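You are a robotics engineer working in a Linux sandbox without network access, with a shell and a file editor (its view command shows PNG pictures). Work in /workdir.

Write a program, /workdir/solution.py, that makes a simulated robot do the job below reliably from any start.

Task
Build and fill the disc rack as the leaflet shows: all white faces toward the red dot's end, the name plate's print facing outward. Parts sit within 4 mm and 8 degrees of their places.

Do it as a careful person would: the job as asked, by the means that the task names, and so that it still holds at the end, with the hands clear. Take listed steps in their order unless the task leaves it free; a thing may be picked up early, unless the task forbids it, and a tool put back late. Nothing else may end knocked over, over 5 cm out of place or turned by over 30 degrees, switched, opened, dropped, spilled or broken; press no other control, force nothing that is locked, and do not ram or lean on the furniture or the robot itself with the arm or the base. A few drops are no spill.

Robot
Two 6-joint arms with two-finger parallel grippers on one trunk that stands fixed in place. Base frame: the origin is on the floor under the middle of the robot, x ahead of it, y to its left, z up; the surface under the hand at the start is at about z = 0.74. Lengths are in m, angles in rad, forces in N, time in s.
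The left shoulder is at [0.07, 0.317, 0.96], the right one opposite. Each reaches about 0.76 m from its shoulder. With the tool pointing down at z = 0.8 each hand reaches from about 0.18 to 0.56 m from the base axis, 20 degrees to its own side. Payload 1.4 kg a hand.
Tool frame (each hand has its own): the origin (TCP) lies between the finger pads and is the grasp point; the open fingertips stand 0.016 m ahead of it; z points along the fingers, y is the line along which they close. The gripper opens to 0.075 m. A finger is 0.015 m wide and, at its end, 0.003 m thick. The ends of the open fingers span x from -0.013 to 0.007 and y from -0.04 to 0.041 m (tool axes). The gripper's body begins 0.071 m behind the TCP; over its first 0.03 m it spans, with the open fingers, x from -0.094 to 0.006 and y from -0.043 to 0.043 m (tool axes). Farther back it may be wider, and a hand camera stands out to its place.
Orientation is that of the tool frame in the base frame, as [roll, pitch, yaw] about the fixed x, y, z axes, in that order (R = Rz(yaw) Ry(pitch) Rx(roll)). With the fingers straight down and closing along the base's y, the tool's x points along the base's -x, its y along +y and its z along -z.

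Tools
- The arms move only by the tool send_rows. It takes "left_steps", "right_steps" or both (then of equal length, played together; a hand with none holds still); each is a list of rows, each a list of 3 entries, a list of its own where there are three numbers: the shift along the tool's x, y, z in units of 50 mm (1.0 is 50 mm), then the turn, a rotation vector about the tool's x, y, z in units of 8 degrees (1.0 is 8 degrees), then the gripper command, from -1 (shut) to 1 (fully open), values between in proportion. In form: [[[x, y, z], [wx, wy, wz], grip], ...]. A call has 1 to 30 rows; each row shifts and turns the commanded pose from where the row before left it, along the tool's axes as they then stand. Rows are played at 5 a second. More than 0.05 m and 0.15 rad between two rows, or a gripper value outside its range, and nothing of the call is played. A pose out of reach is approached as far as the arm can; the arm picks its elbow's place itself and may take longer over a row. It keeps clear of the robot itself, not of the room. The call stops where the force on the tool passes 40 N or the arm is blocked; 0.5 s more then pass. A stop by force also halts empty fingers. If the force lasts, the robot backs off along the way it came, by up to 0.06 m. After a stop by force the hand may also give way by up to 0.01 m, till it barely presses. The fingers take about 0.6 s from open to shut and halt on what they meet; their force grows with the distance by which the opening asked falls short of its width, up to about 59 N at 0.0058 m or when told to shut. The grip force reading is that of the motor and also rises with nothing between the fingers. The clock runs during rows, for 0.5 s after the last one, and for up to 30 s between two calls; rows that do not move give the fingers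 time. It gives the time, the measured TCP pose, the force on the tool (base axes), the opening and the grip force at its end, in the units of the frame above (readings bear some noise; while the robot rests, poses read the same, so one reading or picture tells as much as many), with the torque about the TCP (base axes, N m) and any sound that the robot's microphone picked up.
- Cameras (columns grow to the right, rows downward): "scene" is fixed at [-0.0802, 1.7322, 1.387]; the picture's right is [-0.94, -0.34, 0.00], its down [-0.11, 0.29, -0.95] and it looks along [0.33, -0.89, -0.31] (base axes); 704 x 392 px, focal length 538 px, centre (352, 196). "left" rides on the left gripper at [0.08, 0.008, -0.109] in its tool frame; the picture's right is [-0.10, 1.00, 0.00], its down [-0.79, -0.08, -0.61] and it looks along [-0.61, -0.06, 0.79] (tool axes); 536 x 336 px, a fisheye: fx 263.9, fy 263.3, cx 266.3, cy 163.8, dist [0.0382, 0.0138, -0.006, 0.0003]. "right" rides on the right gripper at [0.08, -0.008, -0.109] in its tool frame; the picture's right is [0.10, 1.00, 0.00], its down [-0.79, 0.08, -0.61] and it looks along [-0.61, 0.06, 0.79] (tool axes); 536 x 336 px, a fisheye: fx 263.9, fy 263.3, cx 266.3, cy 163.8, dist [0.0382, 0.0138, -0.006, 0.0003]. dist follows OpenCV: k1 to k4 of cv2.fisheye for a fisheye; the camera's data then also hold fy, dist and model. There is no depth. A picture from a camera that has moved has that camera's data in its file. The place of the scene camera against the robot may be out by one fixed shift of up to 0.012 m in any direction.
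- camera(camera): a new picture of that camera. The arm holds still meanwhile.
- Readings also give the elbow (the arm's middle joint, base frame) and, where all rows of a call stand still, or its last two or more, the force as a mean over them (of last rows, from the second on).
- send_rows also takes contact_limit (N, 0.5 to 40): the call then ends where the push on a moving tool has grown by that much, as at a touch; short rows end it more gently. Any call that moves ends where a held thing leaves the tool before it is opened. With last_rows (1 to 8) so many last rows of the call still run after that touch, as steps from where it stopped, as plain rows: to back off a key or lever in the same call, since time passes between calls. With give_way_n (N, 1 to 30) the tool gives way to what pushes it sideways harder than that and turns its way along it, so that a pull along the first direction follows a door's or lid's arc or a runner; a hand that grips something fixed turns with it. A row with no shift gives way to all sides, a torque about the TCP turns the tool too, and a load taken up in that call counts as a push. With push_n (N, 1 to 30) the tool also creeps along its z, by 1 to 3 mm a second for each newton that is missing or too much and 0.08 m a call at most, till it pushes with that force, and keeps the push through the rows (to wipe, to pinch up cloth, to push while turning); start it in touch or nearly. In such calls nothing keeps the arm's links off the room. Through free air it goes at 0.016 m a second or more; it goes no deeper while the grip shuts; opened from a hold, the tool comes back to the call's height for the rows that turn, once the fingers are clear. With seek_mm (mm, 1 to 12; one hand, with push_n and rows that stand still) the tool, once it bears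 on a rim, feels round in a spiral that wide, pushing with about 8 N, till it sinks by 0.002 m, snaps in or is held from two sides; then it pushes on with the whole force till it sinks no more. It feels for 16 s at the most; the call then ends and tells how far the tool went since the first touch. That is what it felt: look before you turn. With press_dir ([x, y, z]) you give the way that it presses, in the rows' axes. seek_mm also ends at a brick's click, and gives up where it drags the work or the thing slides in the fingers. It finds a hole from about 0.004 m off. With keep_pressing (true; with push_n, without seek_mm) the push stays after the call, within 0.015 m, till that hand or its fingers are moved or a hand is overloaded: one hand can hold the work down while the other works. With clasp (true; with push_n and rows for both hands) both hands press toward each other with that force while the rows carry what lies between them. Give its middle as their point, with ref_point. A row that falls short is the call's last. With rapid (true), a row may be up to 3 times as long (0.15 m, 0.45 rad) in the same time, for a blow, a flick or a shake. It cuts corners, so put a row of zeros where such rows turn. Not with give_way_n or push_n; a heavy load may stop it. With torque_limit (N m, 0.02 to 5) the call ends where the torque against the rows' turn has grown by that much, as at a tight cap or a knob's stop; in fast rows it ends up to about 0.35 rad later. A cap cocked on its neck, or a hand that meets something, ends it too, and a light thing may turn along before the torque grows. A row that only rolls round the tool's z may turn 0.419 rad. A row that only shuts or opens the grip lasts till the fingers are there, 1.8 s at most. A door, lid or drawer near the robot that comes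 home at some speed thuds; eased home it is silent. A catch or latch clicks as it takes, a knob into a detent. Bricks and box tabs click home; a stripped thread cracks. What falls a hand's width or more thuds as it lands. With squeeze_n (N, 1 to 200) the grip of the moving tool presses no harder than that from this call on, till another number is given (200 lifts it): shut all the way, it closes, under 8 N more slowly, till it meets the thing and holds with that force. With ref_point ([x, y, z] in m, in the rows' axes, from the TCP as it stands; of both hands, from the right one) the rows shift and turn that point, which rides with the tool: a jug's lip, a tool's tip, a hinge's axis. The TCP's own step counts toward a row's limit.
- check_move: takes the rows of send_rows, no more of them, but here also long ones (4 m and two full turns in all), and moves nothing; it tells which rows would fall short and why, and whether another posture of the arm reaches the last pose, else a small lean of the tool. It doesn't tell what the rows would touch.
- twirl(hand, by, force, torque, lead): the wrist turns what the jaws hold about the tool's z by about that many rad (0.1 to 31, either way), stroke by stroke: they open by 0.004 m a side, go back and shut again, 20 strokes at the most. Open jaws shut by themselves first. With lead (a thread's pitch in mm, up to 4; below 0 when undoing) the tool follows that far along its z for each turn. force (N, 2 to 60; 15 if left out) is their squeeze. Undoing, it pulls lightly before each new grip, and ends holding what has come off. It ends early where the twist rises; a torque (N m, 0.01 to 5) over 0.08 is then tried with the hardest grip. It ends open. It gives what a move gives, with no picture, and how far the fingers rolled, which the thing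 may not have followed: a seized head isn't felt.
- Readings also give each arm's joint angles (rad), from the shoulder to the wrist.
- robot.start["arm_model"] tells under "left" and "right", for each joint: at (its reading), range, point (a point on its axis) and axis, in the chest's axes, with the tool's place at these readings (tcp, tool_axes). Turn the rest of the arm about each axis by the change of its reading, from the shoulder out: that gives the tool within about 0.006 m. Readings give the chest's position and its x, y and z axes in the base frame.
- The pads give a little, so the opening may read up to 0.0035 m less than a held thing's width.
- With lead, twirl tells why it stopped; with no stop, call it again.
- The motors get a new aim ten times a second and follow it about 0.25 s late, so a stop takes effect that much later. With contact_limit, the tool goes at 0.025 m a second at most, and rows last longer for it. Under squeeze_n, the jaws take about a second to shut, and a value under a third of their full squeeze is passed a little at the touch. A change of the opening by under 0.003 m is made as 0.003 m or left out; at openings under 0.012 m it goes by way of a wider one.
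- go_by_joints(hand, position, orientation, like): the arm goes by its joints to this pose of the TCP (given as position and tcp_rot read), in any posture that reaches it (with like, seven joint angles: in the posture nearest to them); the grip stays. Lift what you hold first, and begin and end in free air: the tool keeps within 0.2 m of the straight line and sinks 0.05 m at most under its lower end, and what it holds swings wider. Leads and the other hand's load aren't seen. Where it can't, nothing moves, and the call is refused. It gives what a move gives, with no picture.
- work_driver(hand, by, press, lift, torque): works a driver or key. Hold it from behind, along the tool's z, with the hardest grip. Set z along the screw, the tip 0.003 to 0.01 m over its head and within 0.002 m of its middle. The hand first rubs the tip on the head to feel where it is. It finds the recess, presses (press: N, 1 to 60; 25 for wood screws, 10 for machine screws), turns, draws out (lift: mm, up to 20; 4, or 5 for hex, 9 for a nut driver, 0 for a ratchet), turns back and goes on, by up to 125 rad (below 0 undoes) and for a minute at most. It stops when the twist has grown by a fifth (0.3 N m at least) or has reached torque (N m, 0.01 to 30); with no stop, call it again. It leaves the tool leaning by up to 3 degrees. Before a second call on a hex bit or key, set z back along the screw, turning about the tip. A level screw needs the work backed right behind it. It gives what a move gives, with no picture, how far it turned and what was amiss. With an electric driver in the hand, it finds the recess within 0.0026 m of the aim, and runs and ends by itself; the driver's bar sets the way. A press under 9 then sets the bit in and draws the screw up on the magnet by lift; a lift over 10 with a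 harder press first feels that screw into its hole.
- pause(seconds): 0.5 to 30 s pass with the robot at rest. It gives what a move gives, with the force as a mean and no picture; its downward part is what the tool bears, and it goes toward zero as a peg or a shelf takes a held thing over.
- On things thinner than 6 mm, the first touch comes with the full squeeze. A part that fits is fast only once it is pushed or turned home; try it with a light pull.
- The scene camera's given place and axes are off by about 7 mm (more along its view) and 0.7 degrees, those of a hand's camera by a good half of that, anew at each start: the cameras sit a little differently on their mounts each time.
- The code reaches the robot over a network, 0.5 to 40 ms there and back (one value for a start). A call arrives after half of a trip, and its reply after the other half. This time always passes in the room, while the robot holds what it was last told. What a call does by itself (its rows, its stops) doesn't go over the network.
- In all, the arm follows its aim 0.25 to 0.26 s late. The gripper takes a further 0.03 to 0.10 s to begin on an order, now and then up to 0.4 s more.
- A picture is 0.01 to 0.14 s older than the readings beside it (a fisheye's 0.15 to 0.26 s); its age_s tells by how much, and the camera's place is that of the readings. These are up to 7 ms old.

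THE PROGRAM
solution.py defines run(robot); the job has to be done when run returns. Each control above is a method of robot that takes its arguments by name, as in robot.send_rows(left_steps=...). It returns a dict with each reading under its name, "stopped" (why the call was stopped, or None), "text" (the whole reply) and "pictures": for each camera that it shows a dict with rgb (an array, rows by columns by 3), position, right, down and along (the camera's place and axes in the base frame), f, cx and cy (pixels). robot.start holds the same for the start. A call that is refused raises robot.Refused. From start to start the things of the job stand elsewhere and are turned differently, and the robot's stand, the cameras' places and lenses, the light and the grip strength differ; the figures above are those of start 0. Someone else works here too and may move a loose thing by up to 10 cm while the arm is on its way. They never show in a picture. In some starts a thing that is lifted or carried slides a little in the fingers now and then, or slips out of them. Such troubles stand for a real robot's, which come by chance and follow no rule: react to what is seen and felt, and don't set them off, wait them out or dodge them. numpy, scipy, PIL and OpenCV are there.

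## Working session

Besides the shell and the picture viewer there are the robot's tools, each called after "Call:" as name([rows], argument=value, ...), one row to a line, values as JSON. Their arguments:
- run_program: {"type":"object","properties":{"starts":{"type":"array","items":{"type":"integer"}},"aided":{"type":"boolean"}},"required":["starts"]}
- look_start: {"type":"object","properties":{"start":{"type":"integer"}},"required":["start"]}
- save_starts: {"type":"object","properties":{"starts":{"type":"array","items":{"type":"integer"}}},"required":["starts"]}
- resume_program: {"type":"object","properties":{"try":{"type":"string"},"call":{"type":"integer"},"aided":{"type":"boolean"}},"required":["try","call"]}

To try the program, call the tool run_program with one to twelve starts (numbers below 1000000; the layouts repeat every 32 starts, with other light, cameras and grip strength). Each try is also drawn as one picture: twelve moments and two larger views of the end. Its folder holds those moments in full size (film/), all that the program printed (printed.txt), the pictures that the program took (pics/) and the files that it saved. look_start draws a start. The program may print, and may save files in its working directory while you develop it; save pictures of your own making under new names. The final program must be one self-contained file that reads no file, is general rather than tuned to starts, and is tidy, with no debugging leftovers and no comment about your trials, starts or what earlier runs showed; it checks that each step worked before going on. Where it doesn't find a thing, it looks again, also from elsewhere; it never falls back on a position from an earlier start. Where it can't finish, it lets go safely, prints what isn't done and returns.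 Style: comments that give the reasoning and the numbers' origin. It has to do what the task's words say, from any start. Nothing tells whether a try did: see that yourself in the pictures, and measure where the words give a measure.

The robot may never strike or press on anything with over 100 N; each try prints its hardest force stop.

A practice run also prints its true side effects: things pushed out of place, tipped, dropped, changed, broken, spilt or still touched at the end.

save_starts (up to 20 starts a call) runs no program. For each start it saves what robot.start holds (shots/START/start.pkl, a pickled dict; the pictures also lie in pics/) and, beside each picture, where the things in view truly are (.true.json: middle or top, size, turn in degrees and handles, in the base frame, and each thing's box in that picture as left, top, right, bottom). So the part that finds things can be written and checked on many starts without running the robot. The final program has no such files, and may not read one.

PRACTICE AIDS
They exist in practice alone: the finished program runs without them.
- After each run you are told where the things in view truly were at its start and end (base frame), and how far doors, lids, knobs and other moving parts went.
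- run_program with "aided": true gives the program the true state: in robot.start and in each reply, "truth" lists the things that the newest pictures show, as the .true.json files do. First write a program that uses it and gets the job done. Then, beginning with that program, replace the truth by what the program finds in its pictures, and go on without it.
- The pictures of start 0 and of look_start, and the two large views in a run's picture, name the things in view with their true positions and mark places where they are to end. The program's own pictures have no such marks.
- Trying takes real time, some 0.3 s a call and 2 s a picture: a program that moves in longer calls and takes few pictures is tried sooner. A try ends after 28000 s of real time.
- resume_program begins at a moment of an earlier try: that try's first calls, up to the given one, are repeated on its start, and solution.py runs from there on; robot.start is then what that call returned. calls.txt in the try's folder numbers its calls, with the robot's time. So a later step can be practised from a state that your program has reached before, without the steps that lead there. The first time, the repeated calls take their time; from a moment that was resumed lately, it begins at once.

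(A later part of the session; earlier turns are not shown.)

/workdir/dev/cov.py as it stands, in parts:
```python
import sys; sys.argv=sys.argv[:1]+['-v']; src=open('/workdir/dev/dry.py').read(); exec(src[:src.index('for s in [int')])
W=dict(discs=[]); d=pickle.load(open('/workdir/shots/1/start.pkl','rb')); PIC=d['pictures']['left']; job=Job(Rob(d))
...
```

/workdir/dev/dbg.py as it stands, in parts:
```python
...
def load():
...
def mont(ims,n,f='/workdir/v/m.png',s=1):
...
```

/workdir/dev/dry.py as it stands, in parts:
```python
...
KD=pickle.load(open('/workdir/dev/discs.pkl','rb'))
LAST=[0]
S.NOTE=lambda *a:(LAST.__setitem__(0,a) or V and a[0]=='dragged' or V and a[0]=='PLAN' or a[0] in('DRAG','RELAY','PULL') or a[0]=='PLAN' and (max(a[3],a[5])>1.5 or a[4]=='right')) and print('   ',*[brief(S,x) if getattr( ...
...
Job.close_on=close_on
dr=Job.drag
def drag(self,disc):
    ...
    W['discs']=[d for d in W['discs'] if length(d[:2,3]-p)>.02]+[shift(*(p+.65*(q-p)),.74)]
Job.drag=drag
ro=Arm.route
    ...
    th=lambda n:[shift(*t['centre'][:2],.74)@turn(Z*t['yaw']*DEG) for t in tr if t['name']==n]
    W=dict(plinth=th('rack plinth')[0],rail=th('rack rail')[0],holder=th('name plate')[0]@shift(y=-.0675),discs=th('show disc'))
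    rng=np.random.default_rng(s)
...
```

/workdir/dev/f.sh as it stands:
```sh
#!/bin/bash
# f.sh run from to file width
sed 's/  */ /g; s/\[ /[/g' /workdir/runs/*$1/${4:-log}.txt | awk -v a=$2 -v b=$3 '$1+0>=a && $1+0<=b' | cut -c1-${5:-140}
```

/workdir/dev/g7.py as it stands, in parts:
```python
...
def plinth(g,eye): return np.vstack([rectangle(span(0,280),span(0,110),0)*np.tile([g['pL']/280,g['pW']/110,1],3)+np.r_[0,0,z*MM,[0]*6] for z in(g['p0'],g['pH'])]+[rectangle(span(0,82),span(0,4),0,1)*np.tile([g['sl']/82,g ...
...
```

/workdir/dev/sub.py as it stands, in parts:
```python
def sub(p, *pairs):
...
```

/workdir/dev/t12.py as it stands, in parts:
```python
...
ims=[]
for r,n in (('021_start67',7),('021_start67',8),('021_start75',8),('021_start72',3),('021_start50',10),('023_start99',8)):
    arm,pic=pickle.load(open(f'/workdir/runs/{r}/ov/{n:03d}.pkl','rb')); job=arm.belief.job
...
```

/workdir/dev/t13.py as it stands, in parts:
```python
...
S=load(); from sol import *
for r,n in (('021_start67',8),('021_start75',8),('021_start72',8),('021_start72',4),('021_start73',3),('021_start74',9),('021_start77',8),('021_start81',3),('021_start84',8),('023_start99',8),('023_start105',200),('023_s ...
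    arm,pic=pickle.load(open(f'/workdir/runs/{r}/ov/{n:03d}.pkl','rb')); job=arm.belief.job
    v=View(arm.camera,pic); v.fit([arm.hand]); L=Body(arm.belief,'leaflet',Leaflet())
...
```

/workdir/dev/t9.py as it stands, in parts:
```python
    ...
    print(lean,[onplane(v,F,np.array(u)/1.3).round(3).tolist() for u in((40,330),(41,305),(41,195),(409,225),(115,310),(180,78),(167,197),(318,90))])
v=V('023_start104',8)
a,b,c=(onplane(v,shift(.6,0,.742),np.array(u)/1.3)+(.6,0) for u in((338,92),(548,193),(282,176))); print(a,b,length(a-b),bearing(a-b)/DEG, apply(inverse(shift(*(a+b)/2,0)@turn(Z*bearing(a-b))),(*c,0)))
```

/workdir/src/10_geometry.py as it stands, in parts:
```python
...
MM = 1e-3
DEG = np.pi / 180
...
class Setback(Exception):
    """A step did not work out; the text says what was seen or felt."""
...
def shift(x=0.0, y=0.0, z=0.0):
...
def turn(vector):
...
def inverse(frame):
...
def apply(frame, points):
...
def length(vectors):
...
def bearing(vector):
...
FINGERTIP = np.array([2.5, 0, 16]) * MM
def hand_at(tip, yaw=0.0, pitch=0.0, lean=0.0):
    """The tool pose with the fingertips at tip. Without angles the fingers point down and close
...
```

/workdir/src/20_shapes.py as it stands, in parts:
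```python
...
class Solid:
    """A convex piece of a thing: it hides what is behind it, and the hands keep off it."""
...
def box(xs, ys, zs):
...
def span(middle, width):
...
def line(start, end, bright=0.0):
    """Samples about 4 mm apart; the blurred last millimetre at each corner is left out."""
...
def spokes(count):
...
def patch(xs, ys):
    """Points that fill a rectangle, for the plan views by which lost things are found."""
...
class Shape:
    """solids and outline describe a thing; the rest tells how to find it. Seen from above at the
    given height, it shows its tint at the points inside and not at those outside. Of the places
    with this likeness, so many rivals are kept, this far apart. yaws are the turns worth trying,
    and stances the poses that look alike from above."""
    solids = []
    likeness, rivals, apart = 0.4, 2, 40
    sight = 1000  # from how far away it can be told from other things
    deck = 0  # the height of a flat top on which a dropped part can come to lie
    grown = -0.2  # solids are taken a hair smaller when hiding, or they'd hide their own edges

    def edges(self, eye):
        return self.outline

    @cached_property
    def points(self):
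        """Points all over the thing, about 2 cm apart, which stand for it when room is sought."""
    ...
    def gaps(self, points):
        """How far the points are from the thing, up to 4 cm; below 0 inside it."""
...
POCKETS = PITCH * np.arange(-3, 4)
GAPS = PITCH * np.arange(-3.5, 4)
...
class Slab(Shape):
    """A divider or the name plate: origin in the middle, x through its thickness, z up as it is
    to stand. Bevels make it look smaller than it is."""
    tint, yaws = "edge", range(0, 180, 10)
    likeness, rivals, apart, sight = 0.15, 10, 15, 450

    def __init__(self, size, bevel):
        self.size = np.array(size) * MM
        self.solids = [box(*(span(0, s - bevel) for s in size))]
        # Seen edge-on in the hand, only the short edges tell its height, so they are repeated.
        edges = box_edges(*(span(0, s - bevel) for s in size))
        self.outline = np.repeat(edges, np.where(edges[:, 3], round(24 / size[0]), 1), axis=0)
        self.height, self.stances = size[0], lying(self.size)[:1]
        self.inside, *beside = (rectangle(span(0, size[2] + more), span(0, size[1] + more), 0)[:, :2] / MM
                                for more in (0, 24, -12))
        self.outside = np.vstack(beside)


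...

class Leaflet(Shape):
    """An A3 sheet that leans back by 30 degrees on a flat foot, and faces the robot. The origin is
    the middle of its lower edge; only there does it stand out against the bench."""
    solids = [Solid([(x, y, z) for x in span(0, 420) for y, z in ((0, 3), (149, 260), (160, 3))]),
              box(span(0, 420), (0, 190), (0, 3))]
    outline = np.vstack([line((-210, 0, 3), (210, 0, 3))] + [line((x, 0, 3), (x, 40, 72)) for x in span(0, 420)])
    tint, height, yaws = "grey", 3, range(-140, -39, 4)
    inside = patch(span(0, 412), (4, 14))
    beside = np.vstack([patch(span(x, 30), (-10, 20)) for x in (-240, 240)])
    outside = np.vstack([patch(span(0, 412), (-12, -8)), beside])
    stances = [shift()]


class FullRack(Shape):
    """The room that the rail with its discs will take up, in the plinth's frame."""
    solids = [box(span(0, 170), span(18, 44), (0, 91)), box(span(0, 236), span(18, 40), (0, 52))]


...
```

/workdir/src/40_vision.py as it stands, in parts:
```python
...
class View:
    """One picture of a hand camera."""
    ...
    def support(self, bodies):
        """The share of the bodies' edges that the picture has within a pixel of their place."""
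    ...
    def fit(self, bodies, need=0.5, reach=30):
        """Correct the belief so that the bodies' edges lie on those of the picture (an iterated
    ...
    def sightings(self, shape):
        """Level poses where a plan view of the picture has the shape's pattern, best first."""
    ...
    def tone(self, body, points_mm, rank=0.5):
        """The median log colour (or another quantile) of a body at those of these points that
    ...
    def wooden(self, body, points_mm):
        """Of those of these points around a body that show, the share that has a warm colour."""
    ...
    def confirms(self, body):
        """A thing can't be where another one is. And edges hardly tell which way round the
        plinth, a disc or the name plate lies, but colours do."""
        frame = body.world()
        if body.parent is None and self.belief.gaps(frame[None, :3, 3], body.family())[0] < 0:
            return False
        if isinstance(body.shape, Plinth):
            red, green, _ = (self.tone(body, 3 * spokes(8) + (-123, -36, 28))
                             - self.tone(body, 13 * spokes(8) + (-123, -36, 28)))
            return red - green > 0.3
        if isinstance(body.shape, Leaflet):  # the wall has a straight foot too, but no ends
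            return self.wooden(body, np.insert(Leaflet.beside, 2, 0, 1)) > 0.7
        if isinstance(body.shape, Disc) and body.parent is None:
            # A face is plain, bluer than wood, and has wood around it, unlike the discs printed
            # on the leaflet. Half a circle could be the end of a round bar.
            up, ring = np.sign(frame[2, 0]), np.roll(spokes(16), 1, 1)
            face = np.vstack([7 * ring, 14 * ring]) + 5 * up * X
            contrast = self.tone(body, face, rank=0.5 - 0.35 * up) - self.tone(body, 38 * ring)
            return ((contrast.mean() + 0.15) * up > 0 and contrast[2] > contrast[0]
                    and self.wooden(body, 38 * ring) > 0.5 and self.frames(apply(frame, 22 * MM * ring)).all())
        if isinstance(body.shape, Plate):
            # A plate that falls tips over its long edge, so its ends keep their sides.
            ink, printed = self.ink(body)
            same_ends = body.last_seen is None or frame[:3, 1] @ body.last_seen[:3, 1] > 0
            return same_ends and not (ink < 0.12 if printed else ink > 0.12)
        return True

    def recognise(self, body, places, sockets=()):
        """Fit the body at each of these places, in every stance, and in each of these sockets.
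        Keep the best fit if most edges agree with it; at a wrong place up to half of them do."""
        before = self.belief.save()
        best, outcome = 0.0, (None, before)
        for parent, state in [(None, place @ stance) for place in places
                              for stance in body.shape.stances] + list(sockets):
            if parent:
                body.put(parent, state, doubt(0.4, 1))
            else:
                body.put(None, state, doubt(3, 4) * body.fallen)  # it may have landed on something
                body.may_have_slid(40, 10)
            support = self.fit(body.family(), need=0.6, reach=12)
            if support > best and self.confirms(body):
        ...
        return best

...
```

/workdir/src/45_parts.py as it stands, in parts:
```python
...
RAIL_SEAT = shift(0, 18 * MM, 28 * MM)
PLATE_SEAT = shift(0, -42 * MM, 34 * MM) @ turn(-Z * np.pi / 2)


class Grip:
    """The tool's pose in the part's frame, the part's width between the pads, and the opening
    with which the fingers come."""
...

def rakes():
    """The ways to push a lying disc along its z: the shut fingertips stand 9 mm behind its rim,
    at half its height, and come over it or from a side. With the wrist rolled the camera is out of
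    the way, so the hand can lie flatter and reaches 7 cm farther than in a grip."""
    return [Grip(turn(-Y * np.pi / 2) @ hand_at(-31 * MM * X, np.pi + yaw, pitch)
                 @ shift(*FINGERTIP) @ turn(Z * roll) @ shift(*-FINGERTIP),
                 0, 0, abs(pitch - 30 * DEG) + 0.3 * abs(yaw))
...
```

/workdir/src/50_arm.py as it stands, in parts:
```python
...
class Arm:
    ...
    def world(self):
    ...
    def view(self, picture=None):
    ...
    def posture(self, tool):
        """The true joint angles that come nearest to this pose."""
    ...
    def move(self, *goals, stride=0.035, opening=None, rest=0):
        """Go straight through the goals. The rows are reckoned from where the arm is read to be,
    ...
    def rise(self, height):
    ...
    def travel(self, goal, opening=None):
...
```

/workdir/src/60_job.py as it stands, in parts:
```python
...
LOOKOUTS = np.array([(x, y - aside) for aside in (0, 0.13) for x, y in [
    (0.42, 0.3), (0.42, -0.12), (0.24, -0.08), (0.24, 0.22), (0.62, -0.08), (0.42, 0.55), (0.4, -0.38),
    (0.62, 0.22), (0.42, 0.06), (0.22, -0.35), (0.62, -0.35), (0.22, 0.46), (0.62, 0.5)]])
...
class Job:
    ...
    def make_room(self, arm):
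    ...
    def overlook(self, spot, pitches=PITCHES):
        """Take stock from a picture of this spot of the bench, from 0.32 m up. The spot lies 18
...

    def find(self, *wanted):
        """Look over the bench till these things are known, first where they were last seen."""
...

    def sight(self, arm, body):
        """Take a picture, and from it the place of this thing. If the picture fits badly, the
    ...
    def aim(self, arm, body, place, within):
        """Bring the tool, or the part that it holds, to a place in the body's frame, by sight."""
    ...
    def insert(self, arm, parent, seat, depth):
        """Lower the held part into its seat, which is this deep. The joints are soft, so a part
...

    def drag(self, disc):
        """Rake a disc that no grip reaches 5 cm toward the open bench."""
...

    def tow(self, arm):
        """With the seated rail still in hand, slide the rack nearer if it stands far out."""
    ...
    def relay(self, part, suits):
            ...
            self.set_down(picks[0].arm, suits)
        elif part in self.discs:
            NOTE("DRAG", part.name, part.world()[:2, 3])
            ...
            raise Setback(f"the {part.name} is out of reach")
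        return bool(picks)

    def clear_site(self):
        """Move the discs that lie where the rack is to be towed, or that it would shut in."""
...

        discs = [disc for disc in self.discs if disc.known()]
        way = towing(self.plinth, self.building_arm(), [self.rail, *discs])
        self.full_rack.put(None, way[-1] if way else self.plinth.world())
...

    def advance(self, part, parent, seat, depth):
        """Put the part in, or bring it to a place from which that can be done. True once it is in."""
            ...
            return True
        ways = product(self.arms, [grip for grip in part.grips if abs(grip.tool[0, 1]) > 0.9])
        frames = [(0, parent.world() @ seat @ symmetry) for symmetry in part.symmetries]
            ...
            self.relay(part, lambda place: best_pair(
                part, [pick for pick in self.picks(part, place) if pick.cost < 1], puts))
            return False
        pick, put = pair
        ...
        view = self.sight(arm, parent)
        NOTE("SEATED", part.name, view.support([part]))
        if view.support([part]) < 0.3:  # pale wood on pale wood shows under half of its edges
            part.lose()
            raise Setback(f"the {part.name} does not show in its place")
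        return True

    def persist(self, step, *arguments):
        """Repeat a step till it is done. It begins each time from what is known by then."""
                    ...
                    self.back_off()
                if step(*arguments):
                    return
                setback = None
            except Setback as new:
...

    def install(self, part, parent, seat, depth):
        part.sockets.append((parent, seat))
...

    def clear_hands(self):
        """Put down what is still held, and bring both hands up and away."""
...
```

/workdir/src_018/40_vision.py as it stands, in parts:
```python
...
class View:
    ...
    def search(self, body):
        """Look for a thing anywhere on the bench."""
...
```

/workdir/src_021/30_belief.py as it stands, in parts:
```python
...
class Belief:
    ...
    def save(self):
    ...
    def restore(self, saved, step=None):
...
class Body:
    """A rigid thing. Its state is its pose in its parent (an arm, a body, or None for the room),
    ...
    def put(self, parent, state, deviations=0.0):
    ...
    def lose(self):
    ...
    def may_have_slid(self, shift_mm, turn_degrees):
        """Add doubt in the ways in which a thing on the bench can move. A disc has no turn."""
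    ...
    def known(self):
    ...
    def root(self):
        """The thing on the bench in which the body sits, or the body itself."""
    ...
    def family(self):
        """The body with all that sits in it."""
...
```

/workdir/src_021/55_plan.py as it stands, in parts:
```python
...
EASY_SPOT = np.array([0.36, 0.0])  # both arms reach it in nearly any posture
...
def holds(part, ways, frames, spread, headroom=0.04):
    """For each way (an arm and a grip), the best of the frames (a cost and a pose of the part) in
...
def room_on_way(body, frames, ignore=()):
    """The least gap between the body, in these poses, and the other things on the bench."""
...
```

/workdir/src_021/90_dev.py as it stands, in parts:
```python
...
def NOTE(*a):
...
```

```bash
cd /workdir/dev && python - <<'EOF'
from sub import sub
sub('src/20_shapes.py', ('class Leaflet(Shape):','class FullRack'), '''class Leaflet(Shape):
    """A sheet that leans back by 30 degrees on a flat foot, and faces the robot. The origin is the
    middle of its lower edge. Only the lower ends of its sides stand out against the bench; they
    alone tell how far along it stands, so they are repeated."""
    solids = [Solid([(x, y, z) for x in span(0, 408) for y, z in ((0, 3), (149, 260), (160, 3))]),
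              box(span(0, 408), (0, 190), (0, 3))]
    outline = np.vstack([line((-204, 0, 3), (204, 0, 3))]
                        + [line((x, 0, 3), (x, 40, 72)) for x in span(0, 408)] * 4)
    tint, height, yaws = "grey", 3, range(-150, -29, 4)
    inside = patch(span(0, 400), (4, 14))
    ends = [patch(span(x, 30), (-10, 20)) for x in (-234, 234)]
    outside = np.vstack([patch(span(0, 400), (-12, -8)), *ends])
    stances = [shift()]
    rivals, apart, proof = 8, 15, 0.85


''', '''    likeness, rivals, apart = 0.4, 2, 40
''', '''    likeness, rivals, apart = 0.4, 2, 40
    proof = 0.6  # the share of its edges that must show; at a wrong place up to half of them do
''')
sub('src/40_vision.py', "self.wooden(body, np.insert(Leaflet.beside, 2, 0, 1)) > 0.7", "all(self.wooden(body, np.insert(end, 2, 0, 1)) > 0.6 for end in Leaflet.ends)",
 "self.wooden(body, 38 * ring) > 0.5", "self.wooden(body, 38 * ring) > 0.6",
 "Keep the best fit if most edges agree with it; at a wrong place up to half of them do.", "Keep the best fit, if it is good enough.",
 "need=0.6, reach=12", "need=body.shape.proof, reach=12")
EOF
python t10.py | sed -E 's/:[01]\.[0-9]+//g'
```

```text
t50 - - - - - - - - - -
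t67 - - - - - -
t68 - - - - 7(741 248 -89)
t70 - - - - - -
t71 3(640 198 -87) 4(652 170 -86) - -
t72 3(695 28 -89) - - - - 8(619 132 -92) - 10(617 140 -92) - 12(621 149 -92)
t73 3(552 246 -83) - 5(554 248 -81) - - -
t74 - - - - - - 9(629 187 -97) - 11(624 191 -97) -
t75 - - - - - 8(732 287 -89)
t77 - - - - - 8(758 69 -94)
t81 3(648 77 -87) 4(640 55 -88) - - 7(640 58 -88) - - - 11(637 59 -88) -
t84 - - - - - 8(731 174 -84)
104 - - - - - - - - 11(618 139 -91) 12(622 148 -92)
105 3(553 247 -83) - 5(553 248 -81) - -
114 - - - 6(717 -160 -136) - - - 10(712 -157 -136) 11(712 -152 -136) -
116 - - - - 7(731 180 -84)
t99 - - - - - 8(691 252 -88)
```

```bash
cd /workdir/dev && cat > t14.py <<'EOF'
from dbg import *
S=load(); from sol import *
for r,n in (('021_start67',8),('023_start104',8),('023_start104',4),('021_start50',10),('021_start50',11),('021_start50',6),('021_start70',3),('021_start75',4)):
    arm,pic=pickle.load(open(f'/workdir/runs/{r}/ov/{n:03d}.pkl','rb')); job=arm.belief.job
    v=View(arm.camera,pic); v.fit([arm.hand]); L=Body(arm.belief,'leaflet',Leaflet())
    if job.plinth.known(): v.fit([job.plinth])
    sv=v.belief.save(); out=[]
    for p in v.sightings(L.shape):
        L.put(None,p); L.may_have_slid(40,10); s=v.fit([L],need=.1,reach=12)
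        out.append('%d>%d:%.2f%s'%(p[1,3]*1e3,L.world()[1,3]*1e3,s,'+' if v.confirms(L) else '')); v.belief.restore(sv)
    print(r[-3:],n,*out)
EOF
python t14.py
```

```text
t67 8 177>226:0.64 162>179:0.48 192>226:0.64 147>178:0.48 132>155:0.54 117>155:0.52 207>227:0.64 102>126:0.34
104 8 131>149:0.64+ 146>160:0.65 116>149:0.64+ 161>160:0.65 58>45:0.42 101>132:0.76+ 43>45:0.44 26>45:0.43
104 4 42>96:0.57 122>123:0.97 25>43:0.51 107>122:0.97 137>123:0.97 7>42:0.51 -22>-22:0.42 -7>42:0.51
t50 10 -173>-152:0.82+ 136>136:0.00 148>114:0.36 123>172:0.27 121>107:0.52 -161>-152:0.82+ 108>105:0.48
t50 11 -710>-706:0.69 -697>-693:0.69 -722>-717:0.68 -732>-728:0.53 -685>-682:0.58 -745>-740:0.45 -755>-751:0.42 -675>-670:0.48
t50 6 163>157:0.55 178>157:0.54 148>157:0.54 133>155:0.16 193>221:0.14 118>168:0.23 208>300:0.35 186>164:0.28
t70 3 -108>-136:0.45 -95>-130:0.41 -88>-119:0.38 -118>-125:0.49 -78>-114:0.38 -68>-109:0.39 -135>-126:0.44 -125>-127:0.49
t75 4
```

```bash
cd /workdir/dev && sed -i 's/rivals, apart, proof = 8, 15, 0.85/rivals, apart, proof = 12, 30, 0.75/' ../src/20_shapes.py && python t10.py | sed -E 's/:[01]\.[0-9]+//g' | tr -d '\n' | sed 's/ -\( -\)* / /g'; echo; ./lg.sh 023_start116 'DROP' 100; ./f.sh 023_start116 770 840 log 150 | grep -v "out of reach"; ./f.sh 023_start114 940 1010 log 150 | grep -v "out of reach"
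```

```text
t50 10(724 -152 -136) -t67 -t68 7(741 248 -89)t70 3(656 173 -89) -t71 3(640 198 -87) 4(652 170 -86) -t72 8(619 132 -92) 10(617 140 -92) 12(621 149 -92)t73 3(552 246 -83) 5(554 248 -81) -t74 3(629 191 -99) 5(630 188 -98) 9(629 187 -97) 11(624 191 -97) -t75 -t77 8(758 69 -94)t81 3(648 78 -87) 4(640 55 -88) 7(640 73 -88) 11(637 59 -88) -t84 8(731 174 -84)104 4(620 140 -92) 8(620 132 -92) 11(618 139 -91) 12(622 148 -92)105 3(553 247 -83) 5(553 248 -81) -114 6(717 -160 -136) 10(712 -157 -136) 11(712 -152 -136) -116 7(731 180 -84)t99 8(691 252 -88)
== 023_start116
771s c598 p195 DROP name plate 0.87 [475.2 181.2 909.1 -0.6 -7. 171.4] 
771s c598 p195 DROP name plate 0.87 [475.2 181.2 909.1 -0.6 -7. 171.4] 
774s c600 p195 SETBACK the name plate has slipped out of the fingers 
778s c603 p196 stock 0 discs lost lef:0.86 pli:0.89 hol:0.97 nam:0.74 nam:0.74 nam:0.74 nam:0.74 nam:0.63 nam:0.63 nam:0.63 nam:0.63 nam:0.00 nam:0.00
778s c603 p196 PLAN name plate right 0.92 left 0.3 77 22 
792s c607 p197 SETBACK the name plate is not where it was nam:0.00 nam:0.00
802s c612 p198 stock 0 discs lost lef:0.79 pli:0.85 hol:0.93 nam:1.00 nam:1.00 nam:1.00 nam:1.00 nam:0.00 nam:0.00 nam:0.00 nam:0.00 nam:0.00 nam:0.00
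802s c612 p198 PLAN name plate right 1.67 left 0.3 76 22 
815s c616 p199 SHIFTED name plate nam:0.00 nam:0.82
815s c616 p199 aim name plate [-3.3 -25.6 -2.6 1.5 -3.3 9.8] 
816s c618 p200 aim name plate [2.9 -0.9 2.1 -0.6 -0.1 0.6] nam:0.81
819s c621 p201 aim name plate [3.8 -7.7 2.7 0.4 -0.2 0.1] nam:0.90
821s c624 p202 aim name plate [2.6 -8.7 1. 0.6 -0.4 0. ] nam:0.89
823s c627 p203 aim name plate [2.1 -8.1 0.6 -0.3 -0.2 -0.2] nam:0.90
825s c630 p204 aim name plate [1.7 -8.2 0.1 -0.3 -0.2 -0. ] nam:0.90
827s c633 p205 aim name plate [1.8 -10.8 1.7 -0.1 -0.6 -0.4] nam:0.86
829s c636 p206 aim name plate [1.1 -11. -0.8 -0.2 -0.1 -0.2] nam:0.84
831s c639 p207 aim name plate [1.9 -9.4 0.4 -0.3 0. -0.1] nam:0.85
833s c642 p208 aim name plate [2.1 -9.4 0.1 0.1 0.1 0. ] nam:0.83
833s c642 p208 SETBACK the right hand stays 9 mm off its aim at the name plate 
942s c704 p221 DROP name plate 0.76 [385.1 21.6 920.9 21.8 10.9 -4.8] 
946s c706 p221 SETBACK the name plate has slipped out of the fingers 
950s c709 p222 stock 0 discs lost lef:0.96 pli:0.86 hol:0.93 nam:0.76 nam:0.76 nam:0.76 nam:0.76 nam:0.00 nam:0.00 nam:0.00 nam:0.00 nam:0.76 nam:0.76
950s c709 p222 PLAN name plate left 2.35 right 0.07 118 22 
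959s c712 p223 aim name plate [3.1 -6.9 1.3 -2.2 -0.3 0.6] nam:0.70 nam:0.00
961s c714 p224 aim name plate [1.5 -2.1 1. -0.9 -0. 0.4] nam:0.65 nam:0.00
962s c716 p225 aim name plate [-0. 0.4 0.1 -0.2 0. 0.4] nam:0.69 nam:0.00
966s c719 p225 SETBACK the fingers shut to 0 mm at the name plate 
971s c723 p226 stock 0 discs lost lef:0.94 pli:0.89 hol:0.92 nam:0.69 nam:0.69 nam:0.69 nam:0.69 nam:0.66 nam:0.66 nam:0.66 nam:0.66 nam:0.69 nam:0.69
971s c723 p226 PLAN name plate left 2.29 right 0.37 71 54 
981s c726 p227 aim name plate [2.4 15.3 2.6 3.7 0.6 -0.6] nam:0.70 nam:0.00
984s c729 p228 aim name plate [-0.5 2.4 -1.1 0.5 0.1 -0.7] nam:0.67 nam:0.00
986s c732 p229 aim name plate [-3.1 0. 1.7 0.1 -0.7 -0.3] nam:0.65 nam:0.00
988s c735 p230 aim name plate [-2.6 0.2 1.3 0.1 -0.5 0.6] nam:0.68 nam:0.00
990s c738 p231 aim name plate [-3.4 0. 2.2 -0.2 -0.3 0.1] nam:0.69 nam:0.00
992s c741 p232 aim name plate [-3. 0.1 2.2 -0. 0.2 -0.1] nam:0.68 nam:0.00
995s c744 p232 SETBACK the fingers shut to 0 mm at the name plate 
1001s c748 p233 stock 0 discs lost lef:0.98 pli:0.87 hol:0.95 nam:0.70 nam:0.70 nam:0.70 nam:0.70 nam:0.72 nam:0.72 nam:0.72 nam:0.72 nam:0.74 nam:0.7
```

```bash
cd /workdir/dev && python - <<'EOF'
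from dbg import *
mont([cv2.imread(f'/workdir/runs/023_start{r}/ov/{n:03d}.jpg') for r,n in ((116,196),(116,198),(116,208),(114,222),(114,225),(105,228))],3,s=.42)
EOF
```

```text
(no output)
```

View /workdir/v/m.png

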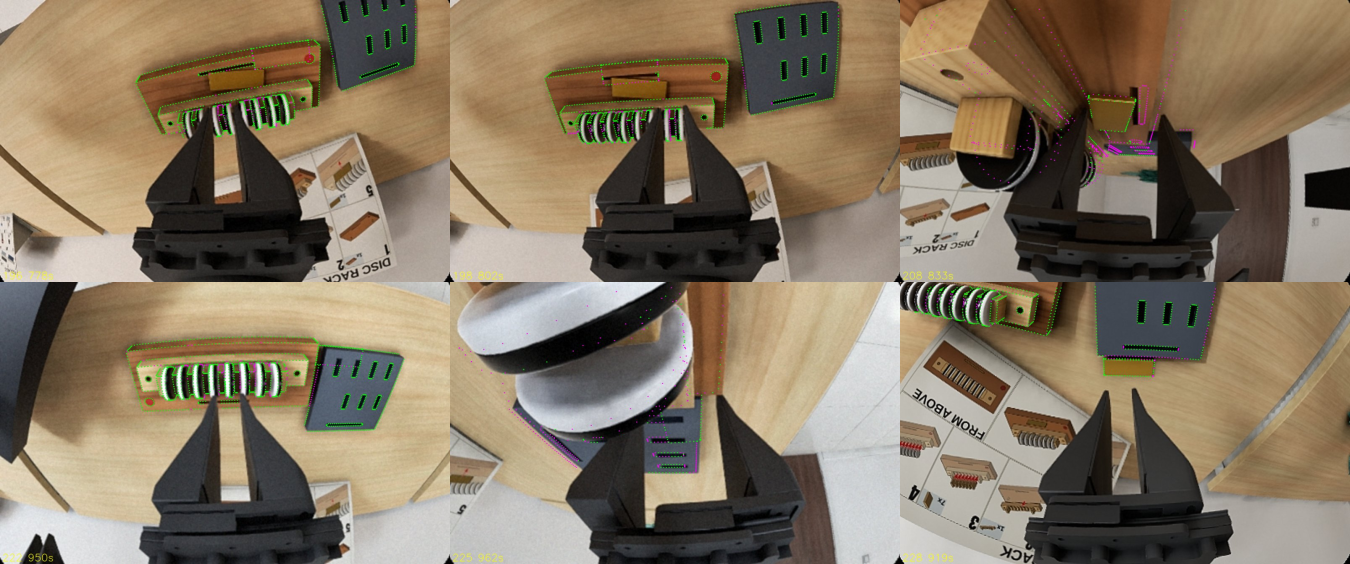

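```bash
cd /workdir/dev && python - <<'EOF'
from sub import sub
sub('src/60_job.py', ('    def find(self, *wanted):', '    def sight(self'), '''    def search(self, wanted, looks=None):
        """Look over the bench till these things are known, first where they were last seen."""
        spots = list(LOOKOUTS)
        for body in wanted:
            if not body.known() and body.root().last_seen is not None:
                last = body.root().last_seen[:2, 3]
                spots = [last] + sorted(LOOKOUTS, key=lambda spot: length(spot - last))
        for spot in spots[:looks]:
            if not all(body.known() for body in wanted):
                self.overlook(spot)

    def find(self, *wanted):
        self.search(wanted)
        missing = [body.name for body in wanted if not body.known()]
        if missing:
            raise Setback("no picture shows the " + ", ".join(missing))

''',
('    def drag(self, disc):', '    def tow(self'), '''    def rake(self, part):
        """Push a lying part that no grip reaches 5 cm toward the open bench."""
        here = part.world()
        around = apply(here, part.shape.points) - here[:3, 3]

        def loss(stroke):
            way = [shift(*stroke * share) @ here for share in (0.3, 0.6, 1)]
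            rooms = [min(room_on_way(part, frames), 0.02) for frames in (way, way[-1:])]
            return length(way[-1][:2, 3] - EASY_SPOT) - 3 * sum(rooms)

        # The gain of a whole stroke outweighs any awkward posture.
        frames = [(60 * loss(0.05 * ahead), shift(*here[:3, 3] + ahead * (around @ ahead).min())
                   @ turn(Z * bearing(ahead)) @ turn(Y * np.pi / 2))
                  for ahead in spokes(24) if loss(0.05 * ahead) < loss(0 * ahead)]
        picks = holds(part, product(self.arms, rakes()), frames, spread=True)
        if not picks:
            part.lose()
            raise Setback(f"the {part.name} is out of reach")
        arm, tool = picks[0].arm, picks[0].frame @ picks[0].grip.tool
        self.make_room(arm)
        arm.travel(shift(z=0.04) @ tool, opening=0)
        for height, within in ((40 * MM, 15 * MM), (15 * MM, 3 * MM)):
            self.aim(arm, part, inverse(here) @ shift(z=height) @ tool, within)
        tool = part.world() @ inverse(here) @ tool
        arm.move(tool, shift(*0.05 * picks[0].frame[:3, 2]) @ tool, stride=0.005)
        NOTE("dragged", picks[0].frame[:3, 2], tool[:3, 2], arm.joints / DEG, picks[0].grip.cost, arm.force)
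        arm.rise(0.04)
        part.lose()

''',
('        elif part in self.discs:', '        return bool(picks)'), '''        elif part.parent is None and part is not self.rail:
            NOTE("DRAG", part.name, part.world()[:2, 3])
            self.rake(part)
        else:
            part.root().lose()
            raise Setback(f"the {part.name} is out of reach")
''',
('    def advance(self, part', '        ways = product'), '''    def advance(self, alike, parent, seat, depth):
        """Put one of these parts into the seat and give it, or bring one to a place from which that
        can be done. Near ones go first, as they are in the way to the far ones. One that has
        fallen goes last, when the others no longer hem it in."""
        def seated(part):
            return part.parent is parent and length((part.state - seat)[:3, 3]) < 3 * MM

        def rank(part):
            loose = part.known() and part.parent is None
            return (not seated(part), part.parent not in (*self.arms, parent), not part.known(), part.fallen,
                    length(part.world()[:2, 3]) if loose else 0)

        self.search(alike, looks=2)
        part = min(alike, key=rank)
        self.find(parent, part)
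        if seated(part):
            return part
''',
'''[pick for pick in self.picks(part, place) if pick.cost < 1], puts))
            return False''', '''[pick for pick in self.picks(part, place) if pick.cost < 1], puts))
            return None''',
'''            raise Setback(f"the {part.name} does not show in its place")
        return True''', '''            raise Setback(f"the {part.name} does not show in its place")
        return part''',
'NOTE("SEATED", part.name, view.support([part]))', 'NOTE("SEATED", part.name, view.support([part]), view.confirms(part))',
'''                if step(*arguments):
                    return
''', '''                outcome = step(*arguments)
                if outcome:
                    return outcome
''',
('    def install(self', '    def clear_hands'), '''    def install(self, parts, parent, seats, depth):
        for part in parts:
            part.sockets += [(parent, seat) for seat in seats]
        for seat in seats:
            alike = [part for part in parts if part in self.to_do]
            self.to_do.remove(self.persist(self.advance, alike, parent, seat, depth))
            for arm in self.arms:
                arm.failures.clear()

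    def build(self):
        try:
            self.search(self.things)
            self.clear_site()
        except Setback as setback:
            print(f"Going on, though {setback}.")  # each step looks again for what it needs
            self.persist(self.clear_hands)
        self.install([self.rail], self.plinth, [RAIL_SEAT], depth=14 * MM)
        self.install(self.dividers, self.rail, DIVIDER_SEATS, depth=18 * MM)
        self.install(self.discs, self.rail, DISC_SEATS, depth=29 * MM)
        self.persist(self.read_plate)
        self.install([self.plate], self.plinth, [PLATE_SEAT], depth=9 * MM)

''',
'''        discs = [disc for disc in self.discs if disc.known()]
        way =''', '''        self.find(self.plinth, self.holder)
        discs = [disc for disc in self.discs if disc.known()]
        way =''')
sub('src/45_parts.py', 'PLATE_SEAT = shift(0, -42 * MM, 34 * MM) @ turn(-Z * np.pi / 2)\n', '''PLATE_SEAT = shift(0, -42 * MM, 34 * MM) @ turn(-Z * np.pi / 2)
# The places in the rail's frame. The half turn brings a disc's white face (+x) round to the red dot (-x).
DIVIDER_SEATS = [shift(x * MM, 0, 27 * MM) for x in POCKETS]
DISC_SEATS = [shift(x * MM, 0, 41 * MM) @ turn(Z * np.pi) for x in GAPS]
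''', ('def rakes():', '                 @ shift(*FINGERTIP) @ turn(Z * roll)'), '''def rakes():
    """The ways to push a lying part along z, from a frame on its rear rim: the shut fingertips stand
    9 mm behind it, and come over the part or from a side. With the wrist rolled the camera is out of
    the way, so the hand can lie flatter and reaches 7 cm farther than in a grip."""
    return [Grip(turn(-Y * np.pi / 2) @ hand_at(-9 * MM * X, np.pi + yaw, pitch)
''')
sub('src/40_vision.py', '''        if body.parent is None and self.belief.gaps(frame[None, :3, 3], body.family())[0] < 0:''', '''        if self.belief.gaps(frame[None, :3, 3], body.family())[0] < 0:''',
('        if isinstance(body.shape, Plate):', '    def recognise'), '''        if isinstance(body.shape, Disc):  # in the rack only its rim shows
            rim = np.roll(22.3 * spokes(48), 1, 1)
            return (self.wooden(body, rim + 2.5 * X) < 0.5
                    and (self.tone(body, rim + 2.5 * X) - self.tone(body, rim - 2.5 * X)).mean() > 0.3)
        if isinstance(body.shape, Slab) and body.parent is None:  # the holder has corners too
            face = np.insert(patch(span(0, 16), span(0, 16)), 0, np.sign(frame[2, 0]) * body.shape.height / 2, 1)
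            if self.wooden(body, face) < 0.5:
                return False
        if isinstance(body.shape, Plate):
            # A plate that falls tips over its long edge, so its ends keep their sides.
            ink, printed = self.ink(body)
            same_ends = body.last_seen is None or frame[:3, 1] @ body.last_seen[:3, 1] > 0
            return same_ends and not (ink < 0.25 if printed else ink > 0.25)
        return True

''')
sub('src/20_shapes.py', 'likeness, rivals, apart, sight = 0.15, 10, 15, 450', 'likeness, rivals, apart, sight, proof = 0.15, 10, 15, 450, 0.7')
sub('dev/dry.py', 'dr=Job.drag', 'dr=Job.rake', 'Job.drag=drag', 'Job.rake=drag', "discs=th('show disc'))", "discs=th('show disc'),leaflet=shift(*LF[s][:2],.74)@turn(Z*LF[s][2]*DEG) if s in LF else shift(.75,.25,.74)@turn(-Z*1.57))",
 "LAST=[0]", "LF={18:(.712,-.155,-136),4:(.741,.248,-89),6:(.65,.17,-89),7:(.65,.175,-87),8:(.62,.14,-92),9:(.553,.247,-82),10:(.629,.188,-97),11:(.732,.287,-89),13:(.758,.069,-94),17:(.64,.06,-88),20:(.731,.177,-84),3:(.691,.252,-88)}\nLAST=[0]")
EOF
cd .. && ./build.sh && cd dev && sh dry2.sh | cut -c1-420
```

```text
1868 solution.py
18 824s 217;RELAY disc no. 1 right 0.11;RELAY disc no. 3 right 0.12;RELAY rail left 0.26;PLAN rail left 0.92 left 1.6 13 13;PULL [-0.12  0.2 ];DRAG disc no. 7 [ 0.21 -0.36];route right  clear -0.002 slack 0.61 [ 0.302 -0.401  0.976] [ 0.208 -0.386  0.798];DRAG disc no. 7 [ 0.22 -0.32];DRAG disc no. 7 [ 0.23 -0.28];RELAY name plate right 1.63;RELAY name plate left 0.31;PLAN name plate right 0.15 right 0.07 22 22
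0 641s 188;RELAY rail left 0.34;PLAN name plate left 1.51 left 0.31 6 6
1 610s 185
2 627s 185
3 663s 191;PULL [ 0.   -0.04];DRAG disc no. 8 [0.7 0. ];DRAG disc no. 8 [ 0.67 -0.02]
4 642s 188;PULL [ 0.  -0.1];DRAG disc no. 8 [0.7  0.01];PLAN disc no. 8 right 1.64 left 0.2 17 0;PLAN name plate left 1.56 left 0.35 22 22
5 618s 187;PLAN name plate left 1.75 left 0.52 21 21
6 665s 191;RELAY disc no. 3 left 0.12;RELAY rail left 0.55
7 615s 187Trying again, as the name plate is out of reach.Giving up, as the name plate is out of reach.Not put in: name plate.
8 634s 187;PULL [-0.   -0.06];DRAG disc no. 7 [ 0.75 -0.23]
9 664s 192;RELAY rail left 2.59;DRAG disc no. 7 [ 0.18 -0.04];DRAG disc no. 7 [ 0.19 -0.  ];PLAN disc no. 8 right 1.94 left 0.1 10 0
10 672s 192;RELAY rail left 0.4;RELAY disc no. 8 left 0.93
11 648s 191;RELAY disc no. 8 left 3.24;PULL [ 0.   -0.04];RELAY disc no. 7 left 1.14;route left disc no. 7 clear -0.002 slack 0.60 [0.649 0.034 0.797] [0.314 0.007 0.797]
12 631s 185
13 685s 194;RELAY disc no. 2 left 0.11;RELAY disc no. 8 right 0.81;RELAY rail left 0.21;PULL [ 0.06 -0.18]
14 644s 188;RELAY rail left 0.46
15 625s 186
16 626s 190;RELAY rail left 0.47
17 688s 195;RELAY rail left 0.43;DRAG disc no. 6 [ 0.21 -0.05];RELAY disc no. 8 left 0.88
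19 617s 185;PULL [0.  0.1];PLAN disc no. 8 left 0.12 right 0.39 12 1;route left  clear -0.002 slack 0.70 [0.448 0.161 0.854] [ 0.26  -0.142  0.808]
20 659s 191;PULL [ 0.  -0.1];DRAG disc no. 8 [ 0.73 -0.08];DRAG disc no. 8 [ 0.69 -0.06]
21 626s 185
```

```bash
cd /workdir && ls && wc -l src/*.py && cat build.sh && cat src/55_plan.py
```

```text
__pycache__
build.sh
dev
exp
pics
runs
shots
solution.py
src
src_016
src_018
src_021
start0
summ.py
up.py
v
  137 src/10_geometry.py
  303 src/20_shapes.py
  118 src/30_belief.py
  308 src/40_vision.py
   97 src/45_parts.py
  201 src/50_arm.py
  148 src/55_plan.py
  515 src/60_job.py
   41 src/90_dev.py
 1868 total
#!/bin/sh
# build.sh [final]: join the parts into solution.py; without "final" the logging hooks are appended
cd /workdir
if [ "$1" = final ]; then cat src/[0-8]*.py | grep -v '^ *NOTE(' > solution.py; else cat src/*.py > solution.py; fi
python3 -m py_compile solution.py && wc -l solution.py
# ---------------------------------------------------------------------------------------------
# Planning
# ---------------------------------------------------------------------------------------------

EASY_SPOT = np.array([0.36, 0.0])  # both arms reach it in nearly any posture


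def awkwardness(arm, tool, headroom):
    """The cost of a posture, or None if the arm can't work from 5 mm under it up to headroom."""
    if tool[2, 2] > -0.4 or arm.slack(shift(z=-5 * MM) @ tool) < 0:
        return None
    slack = min(arm.slack(tool), arm.slack(shift(z=headroom) @ tool))
    if slack < 0:
        return None
    # Joints near their limits cost most. With the wrist rolled, the fingers close along the arm,
    # where it is half as exact. And after a failure another way is worth a try.
    return (3 * max(0, 0.35 - slack) + 0.3 * np.arccos(-tool[2, 2])
            + 0.2 * abs(joints_for(arm.base, tool)[5])
            + sum(0.5 * np.exp(-(apart(tool, failure) / 0.03) ** 2) for failure in arm.failures))


def holds(part, ways, frames, spread, headroom=0.04):
    """For each way (an arm and a grip), the best of the frames (a cost and a pose of the part) in
    which the hand has reach and room, cheapest first. Spread fingers need more room."""
    found = []
    ignore = [part] + [body for body in part.belief.bodies() if isinstance(body.shape, Hand)]
    for arm, grip in ways:
        options = [SimpleNamespace(arm=arm, grip=grip, frame=frame, cost=cost + grip.cost + more)
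                   for cost, frame in frames
                   if (more := awkwardness(arm, frame @ grip.tool, headroom)) is not None]
        if options:
            tools = [shift(z=z) @ option.frame @ grip.tool for option in options for z in (0, headroom)]
            room = arm.clearance(tools, grip.opening if spread else grip.width + 5 * MM, ignore)
            options = [option for option, spare in zip(options, room.reshape(-1, 2)) if min(spare) > -2.5 * MM]
        for option in options:
            if abs(option.frame[2, 0]) > 0.5:  # the camera may lose a lying part behind the rack
                eye = (option.frame @ grip.tool @ arm.camera.state)[:3, 3]
                corners = apply(option.frame, part.shape.solids[0].corners * (0, 1, 1))
                option.cost += 4 * (1 - part.belief.unhidden(corners, eye, ignore).mean())
        found += sorted(options, key=lambda option: option.cost)[:1]
    return sorted(found, key=lambda option: option.cost)


def meeting(pick, put):
    """A pose of the part in which the arm that picks it can hand it to the one that puts it in,
    or None. The two hands point down in a V."""
    given, taken = pick.grip.tool, put.grip.tool
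    if Hand(pick.grip.width).gaps(apply(inverse(given) @ taken, Hand(put.grip.opening).points)).min() < 2 * MM:
        return None
    across, up = unit(given[:3, 2] - taken[:3, 2]), -unit(given[:3, 2] + taken[:3, 2])
    level = inverse(pose(np.c_[across, np.cross(up, across), up], 0))
    options = []
    for spot, yaw, tilt, roll in product(((0.32, 0, 0.88), (0.38, 0.04, 0.9), (0.3, 0.1, 0.88), (0.34, 0, 0.96)),
                                         range(-180, 180, 20), (-25, -10, 5), (-25, 0, 25)):
        place = (shift(*np.array(spot) * (1, pick.arm.side, 1)) @ turn(Z * yaw * DEG) @ turn(Y * tilt * DEG)
                 @ turn(X * roll * DEG) @ level)
        slack = pick.arm.slack(place @ given)
        if slack > 0.1:
            slack = min(slack, *(put.arm.slack(place @ taken @ shift(z=z)) for z in (0, -0.06)))
        if slack > 0.1:
            options.append((spot[2] + 0.1 * abs(roll * DEG) - min(slack, 0.4), place))
    ignore = [pick.arm.load(), pick.arm.hand, put.arm.hand]
    for _, place in sorted(options, key=lambda option: option[0]):
        if all(way.arm.clearance([place @ way.grip.tool], 0.064, ignore)[0] > 0.015 for way in (pick, put)):
            return place
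    return None


def best_pair(part, picks, puts):
    """The cheapest pick and put that share their grip or allow a hand-over, or None. The rail is
    too long to be swung about between the hands."""
    pairs = [(pick.cost + put.cost + 3 * (pick.arm is not put.arm), pick, put) for pick, put in product(picks, puts)]
    for _, pick, put in sorted(pairs, key=lambda pair: pair[0]):
        if pick.arm is put.arm:
            if pick.grip is put.grip:
                return pick, put
        elif not isinstance(part.shape, Rail) and meeting(pick, put) is not None:
            return pick, put
    return None


def room_on_way(body, frames, ignore=()):
    """The least gap between the body, in these poses, and the other things on the bench."""
    carried = [other for other in body.belief.bodies() if other.root().parent]
    points = np.array([apply(frame, body.shape.points) for frame in frames])
    return body.belief.gaps(points, [*carried, *body.family(), *ignore]).min()


def resting(part, grip):
    """How a part in this grip can rest on the bench: on the side that points away from the hand,
    and rather on a face than on an edge."""
    level = min((shift(), turn(Y * np.pi / 2), turn(-Y * np.pi / 2)),
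                key=lambda level: (level @ grip.tool)[2, 2] - 0.1 * abs(level[2, 0]))
    return shift(z=-apply(level, part.shape.points)[:, 2].min()) @ level


def free_places(part, arm, grip):
    """Poses in which the arm could put the part down on the open bench, the handiest first."""
    stance, bare = resting(part, grip), part.belief.bare
    spots = sorted(BENCH[12:26:2, 18:64:2].reshape(-1, 3), key=lambda spot: length(spot[:2] - EASY_SPOT))
    for spot, yaw in product(spots, [0] if isinstance(part.shape, Disc) else range(0, 360, 30)):
        # The yaw counts from the way in which the arm comes straight on.
        straight = bearing(spot - arm.base) - bearing(-(stance @ grip.tool)[:2, 0])
        place = shift(*spot) @ turn(Z * (straight + yaw * DEG)) @ stance
        rows, columns, _ = ((apply(place, part.shape.points) - BENCH[0, 0]) / CELL).round().astype(int).T
        if (bare[rows, columns].all() and room_on_way(part, [place]) > 0.02
                and holds(part, [(arm, grip)], [(0, place)], spread=True)):
            yield place


def swept(plinth, way, place):
    """Whether the plinth, on this way, closes in on a disc at this place to under 14 mm."""
    gaps = plinth.shape.gaps(np.array([(inverse(frame) @ place)[:3, 3] for frame in [plinth.world(), *way]]))
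    return gaps.min() < min(gaps[0] - 2 * MM, Disc.size[1] / 2 + 14 * MM)


def towing(plinth, arm, movable=()):
    """The poses of the best way on which to slide the rack toward the arm, first lengthwise and
    then crosswise. Up to 0.5 m from its foot the hand can stay nearly upright, where it is the
    most exact; under x = 0.4 its camera meets the shelf. Starting at all has to gain 2 cm of
    these, and so has each movable disc that must be cleared away."""
    here = plinth.world()
    sockets = np.vstack([PLATE_SEAT[:3, 3], apply(RAIL_SEAT, GAPS[:, None] * X * MM)])
    enough = min(room_on_way(plinth, [here], movable), 0.012) - 3 * MM

    def cost(step):
        ends = apply(here @ shift(*step), sockets)[:, :2]
        return (max(length(ends - arm.base[:2]).max(), 0.5) - min(ends[:, 0].min(), 0.4)
                + 0.15 * abs(step).sum() + 0.02 * step.any())

    def possible(way):
        tools = [frame @ inverse(here) @ arm.world() for frame in way]
        return room_on_way(plinth, way, movable) > enough and (not arm.load() or (
            min(map(arm.slack, tools)) > 0 and arm.clearance(tools, arm.opening, [plinth]).min() > -2.5 * MM))

    least, best = cost(np.zeros(2)), []
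    for step in sorted(np.array(list(product(range(-8, 9), range(-12, 13)))) * 0.02, key=cost):
        if cost(step) >= least:
            break
        way = [here @ shift(*leg) for start, end in ((0 * step, step * (1, 0)), (step * (1, 0), step))
               for leg in np.linspace(start, end, 1 + round(length(end - start) / 0.02))[1:]]
        total = cost(step) + 0.02 * sum(swept(plinth, way, thing.world()) for thing in movable
                                        if isinstance(thing.shape, Disc))
        if total < least and possible(way):
            least, best = total, way
    return best
```

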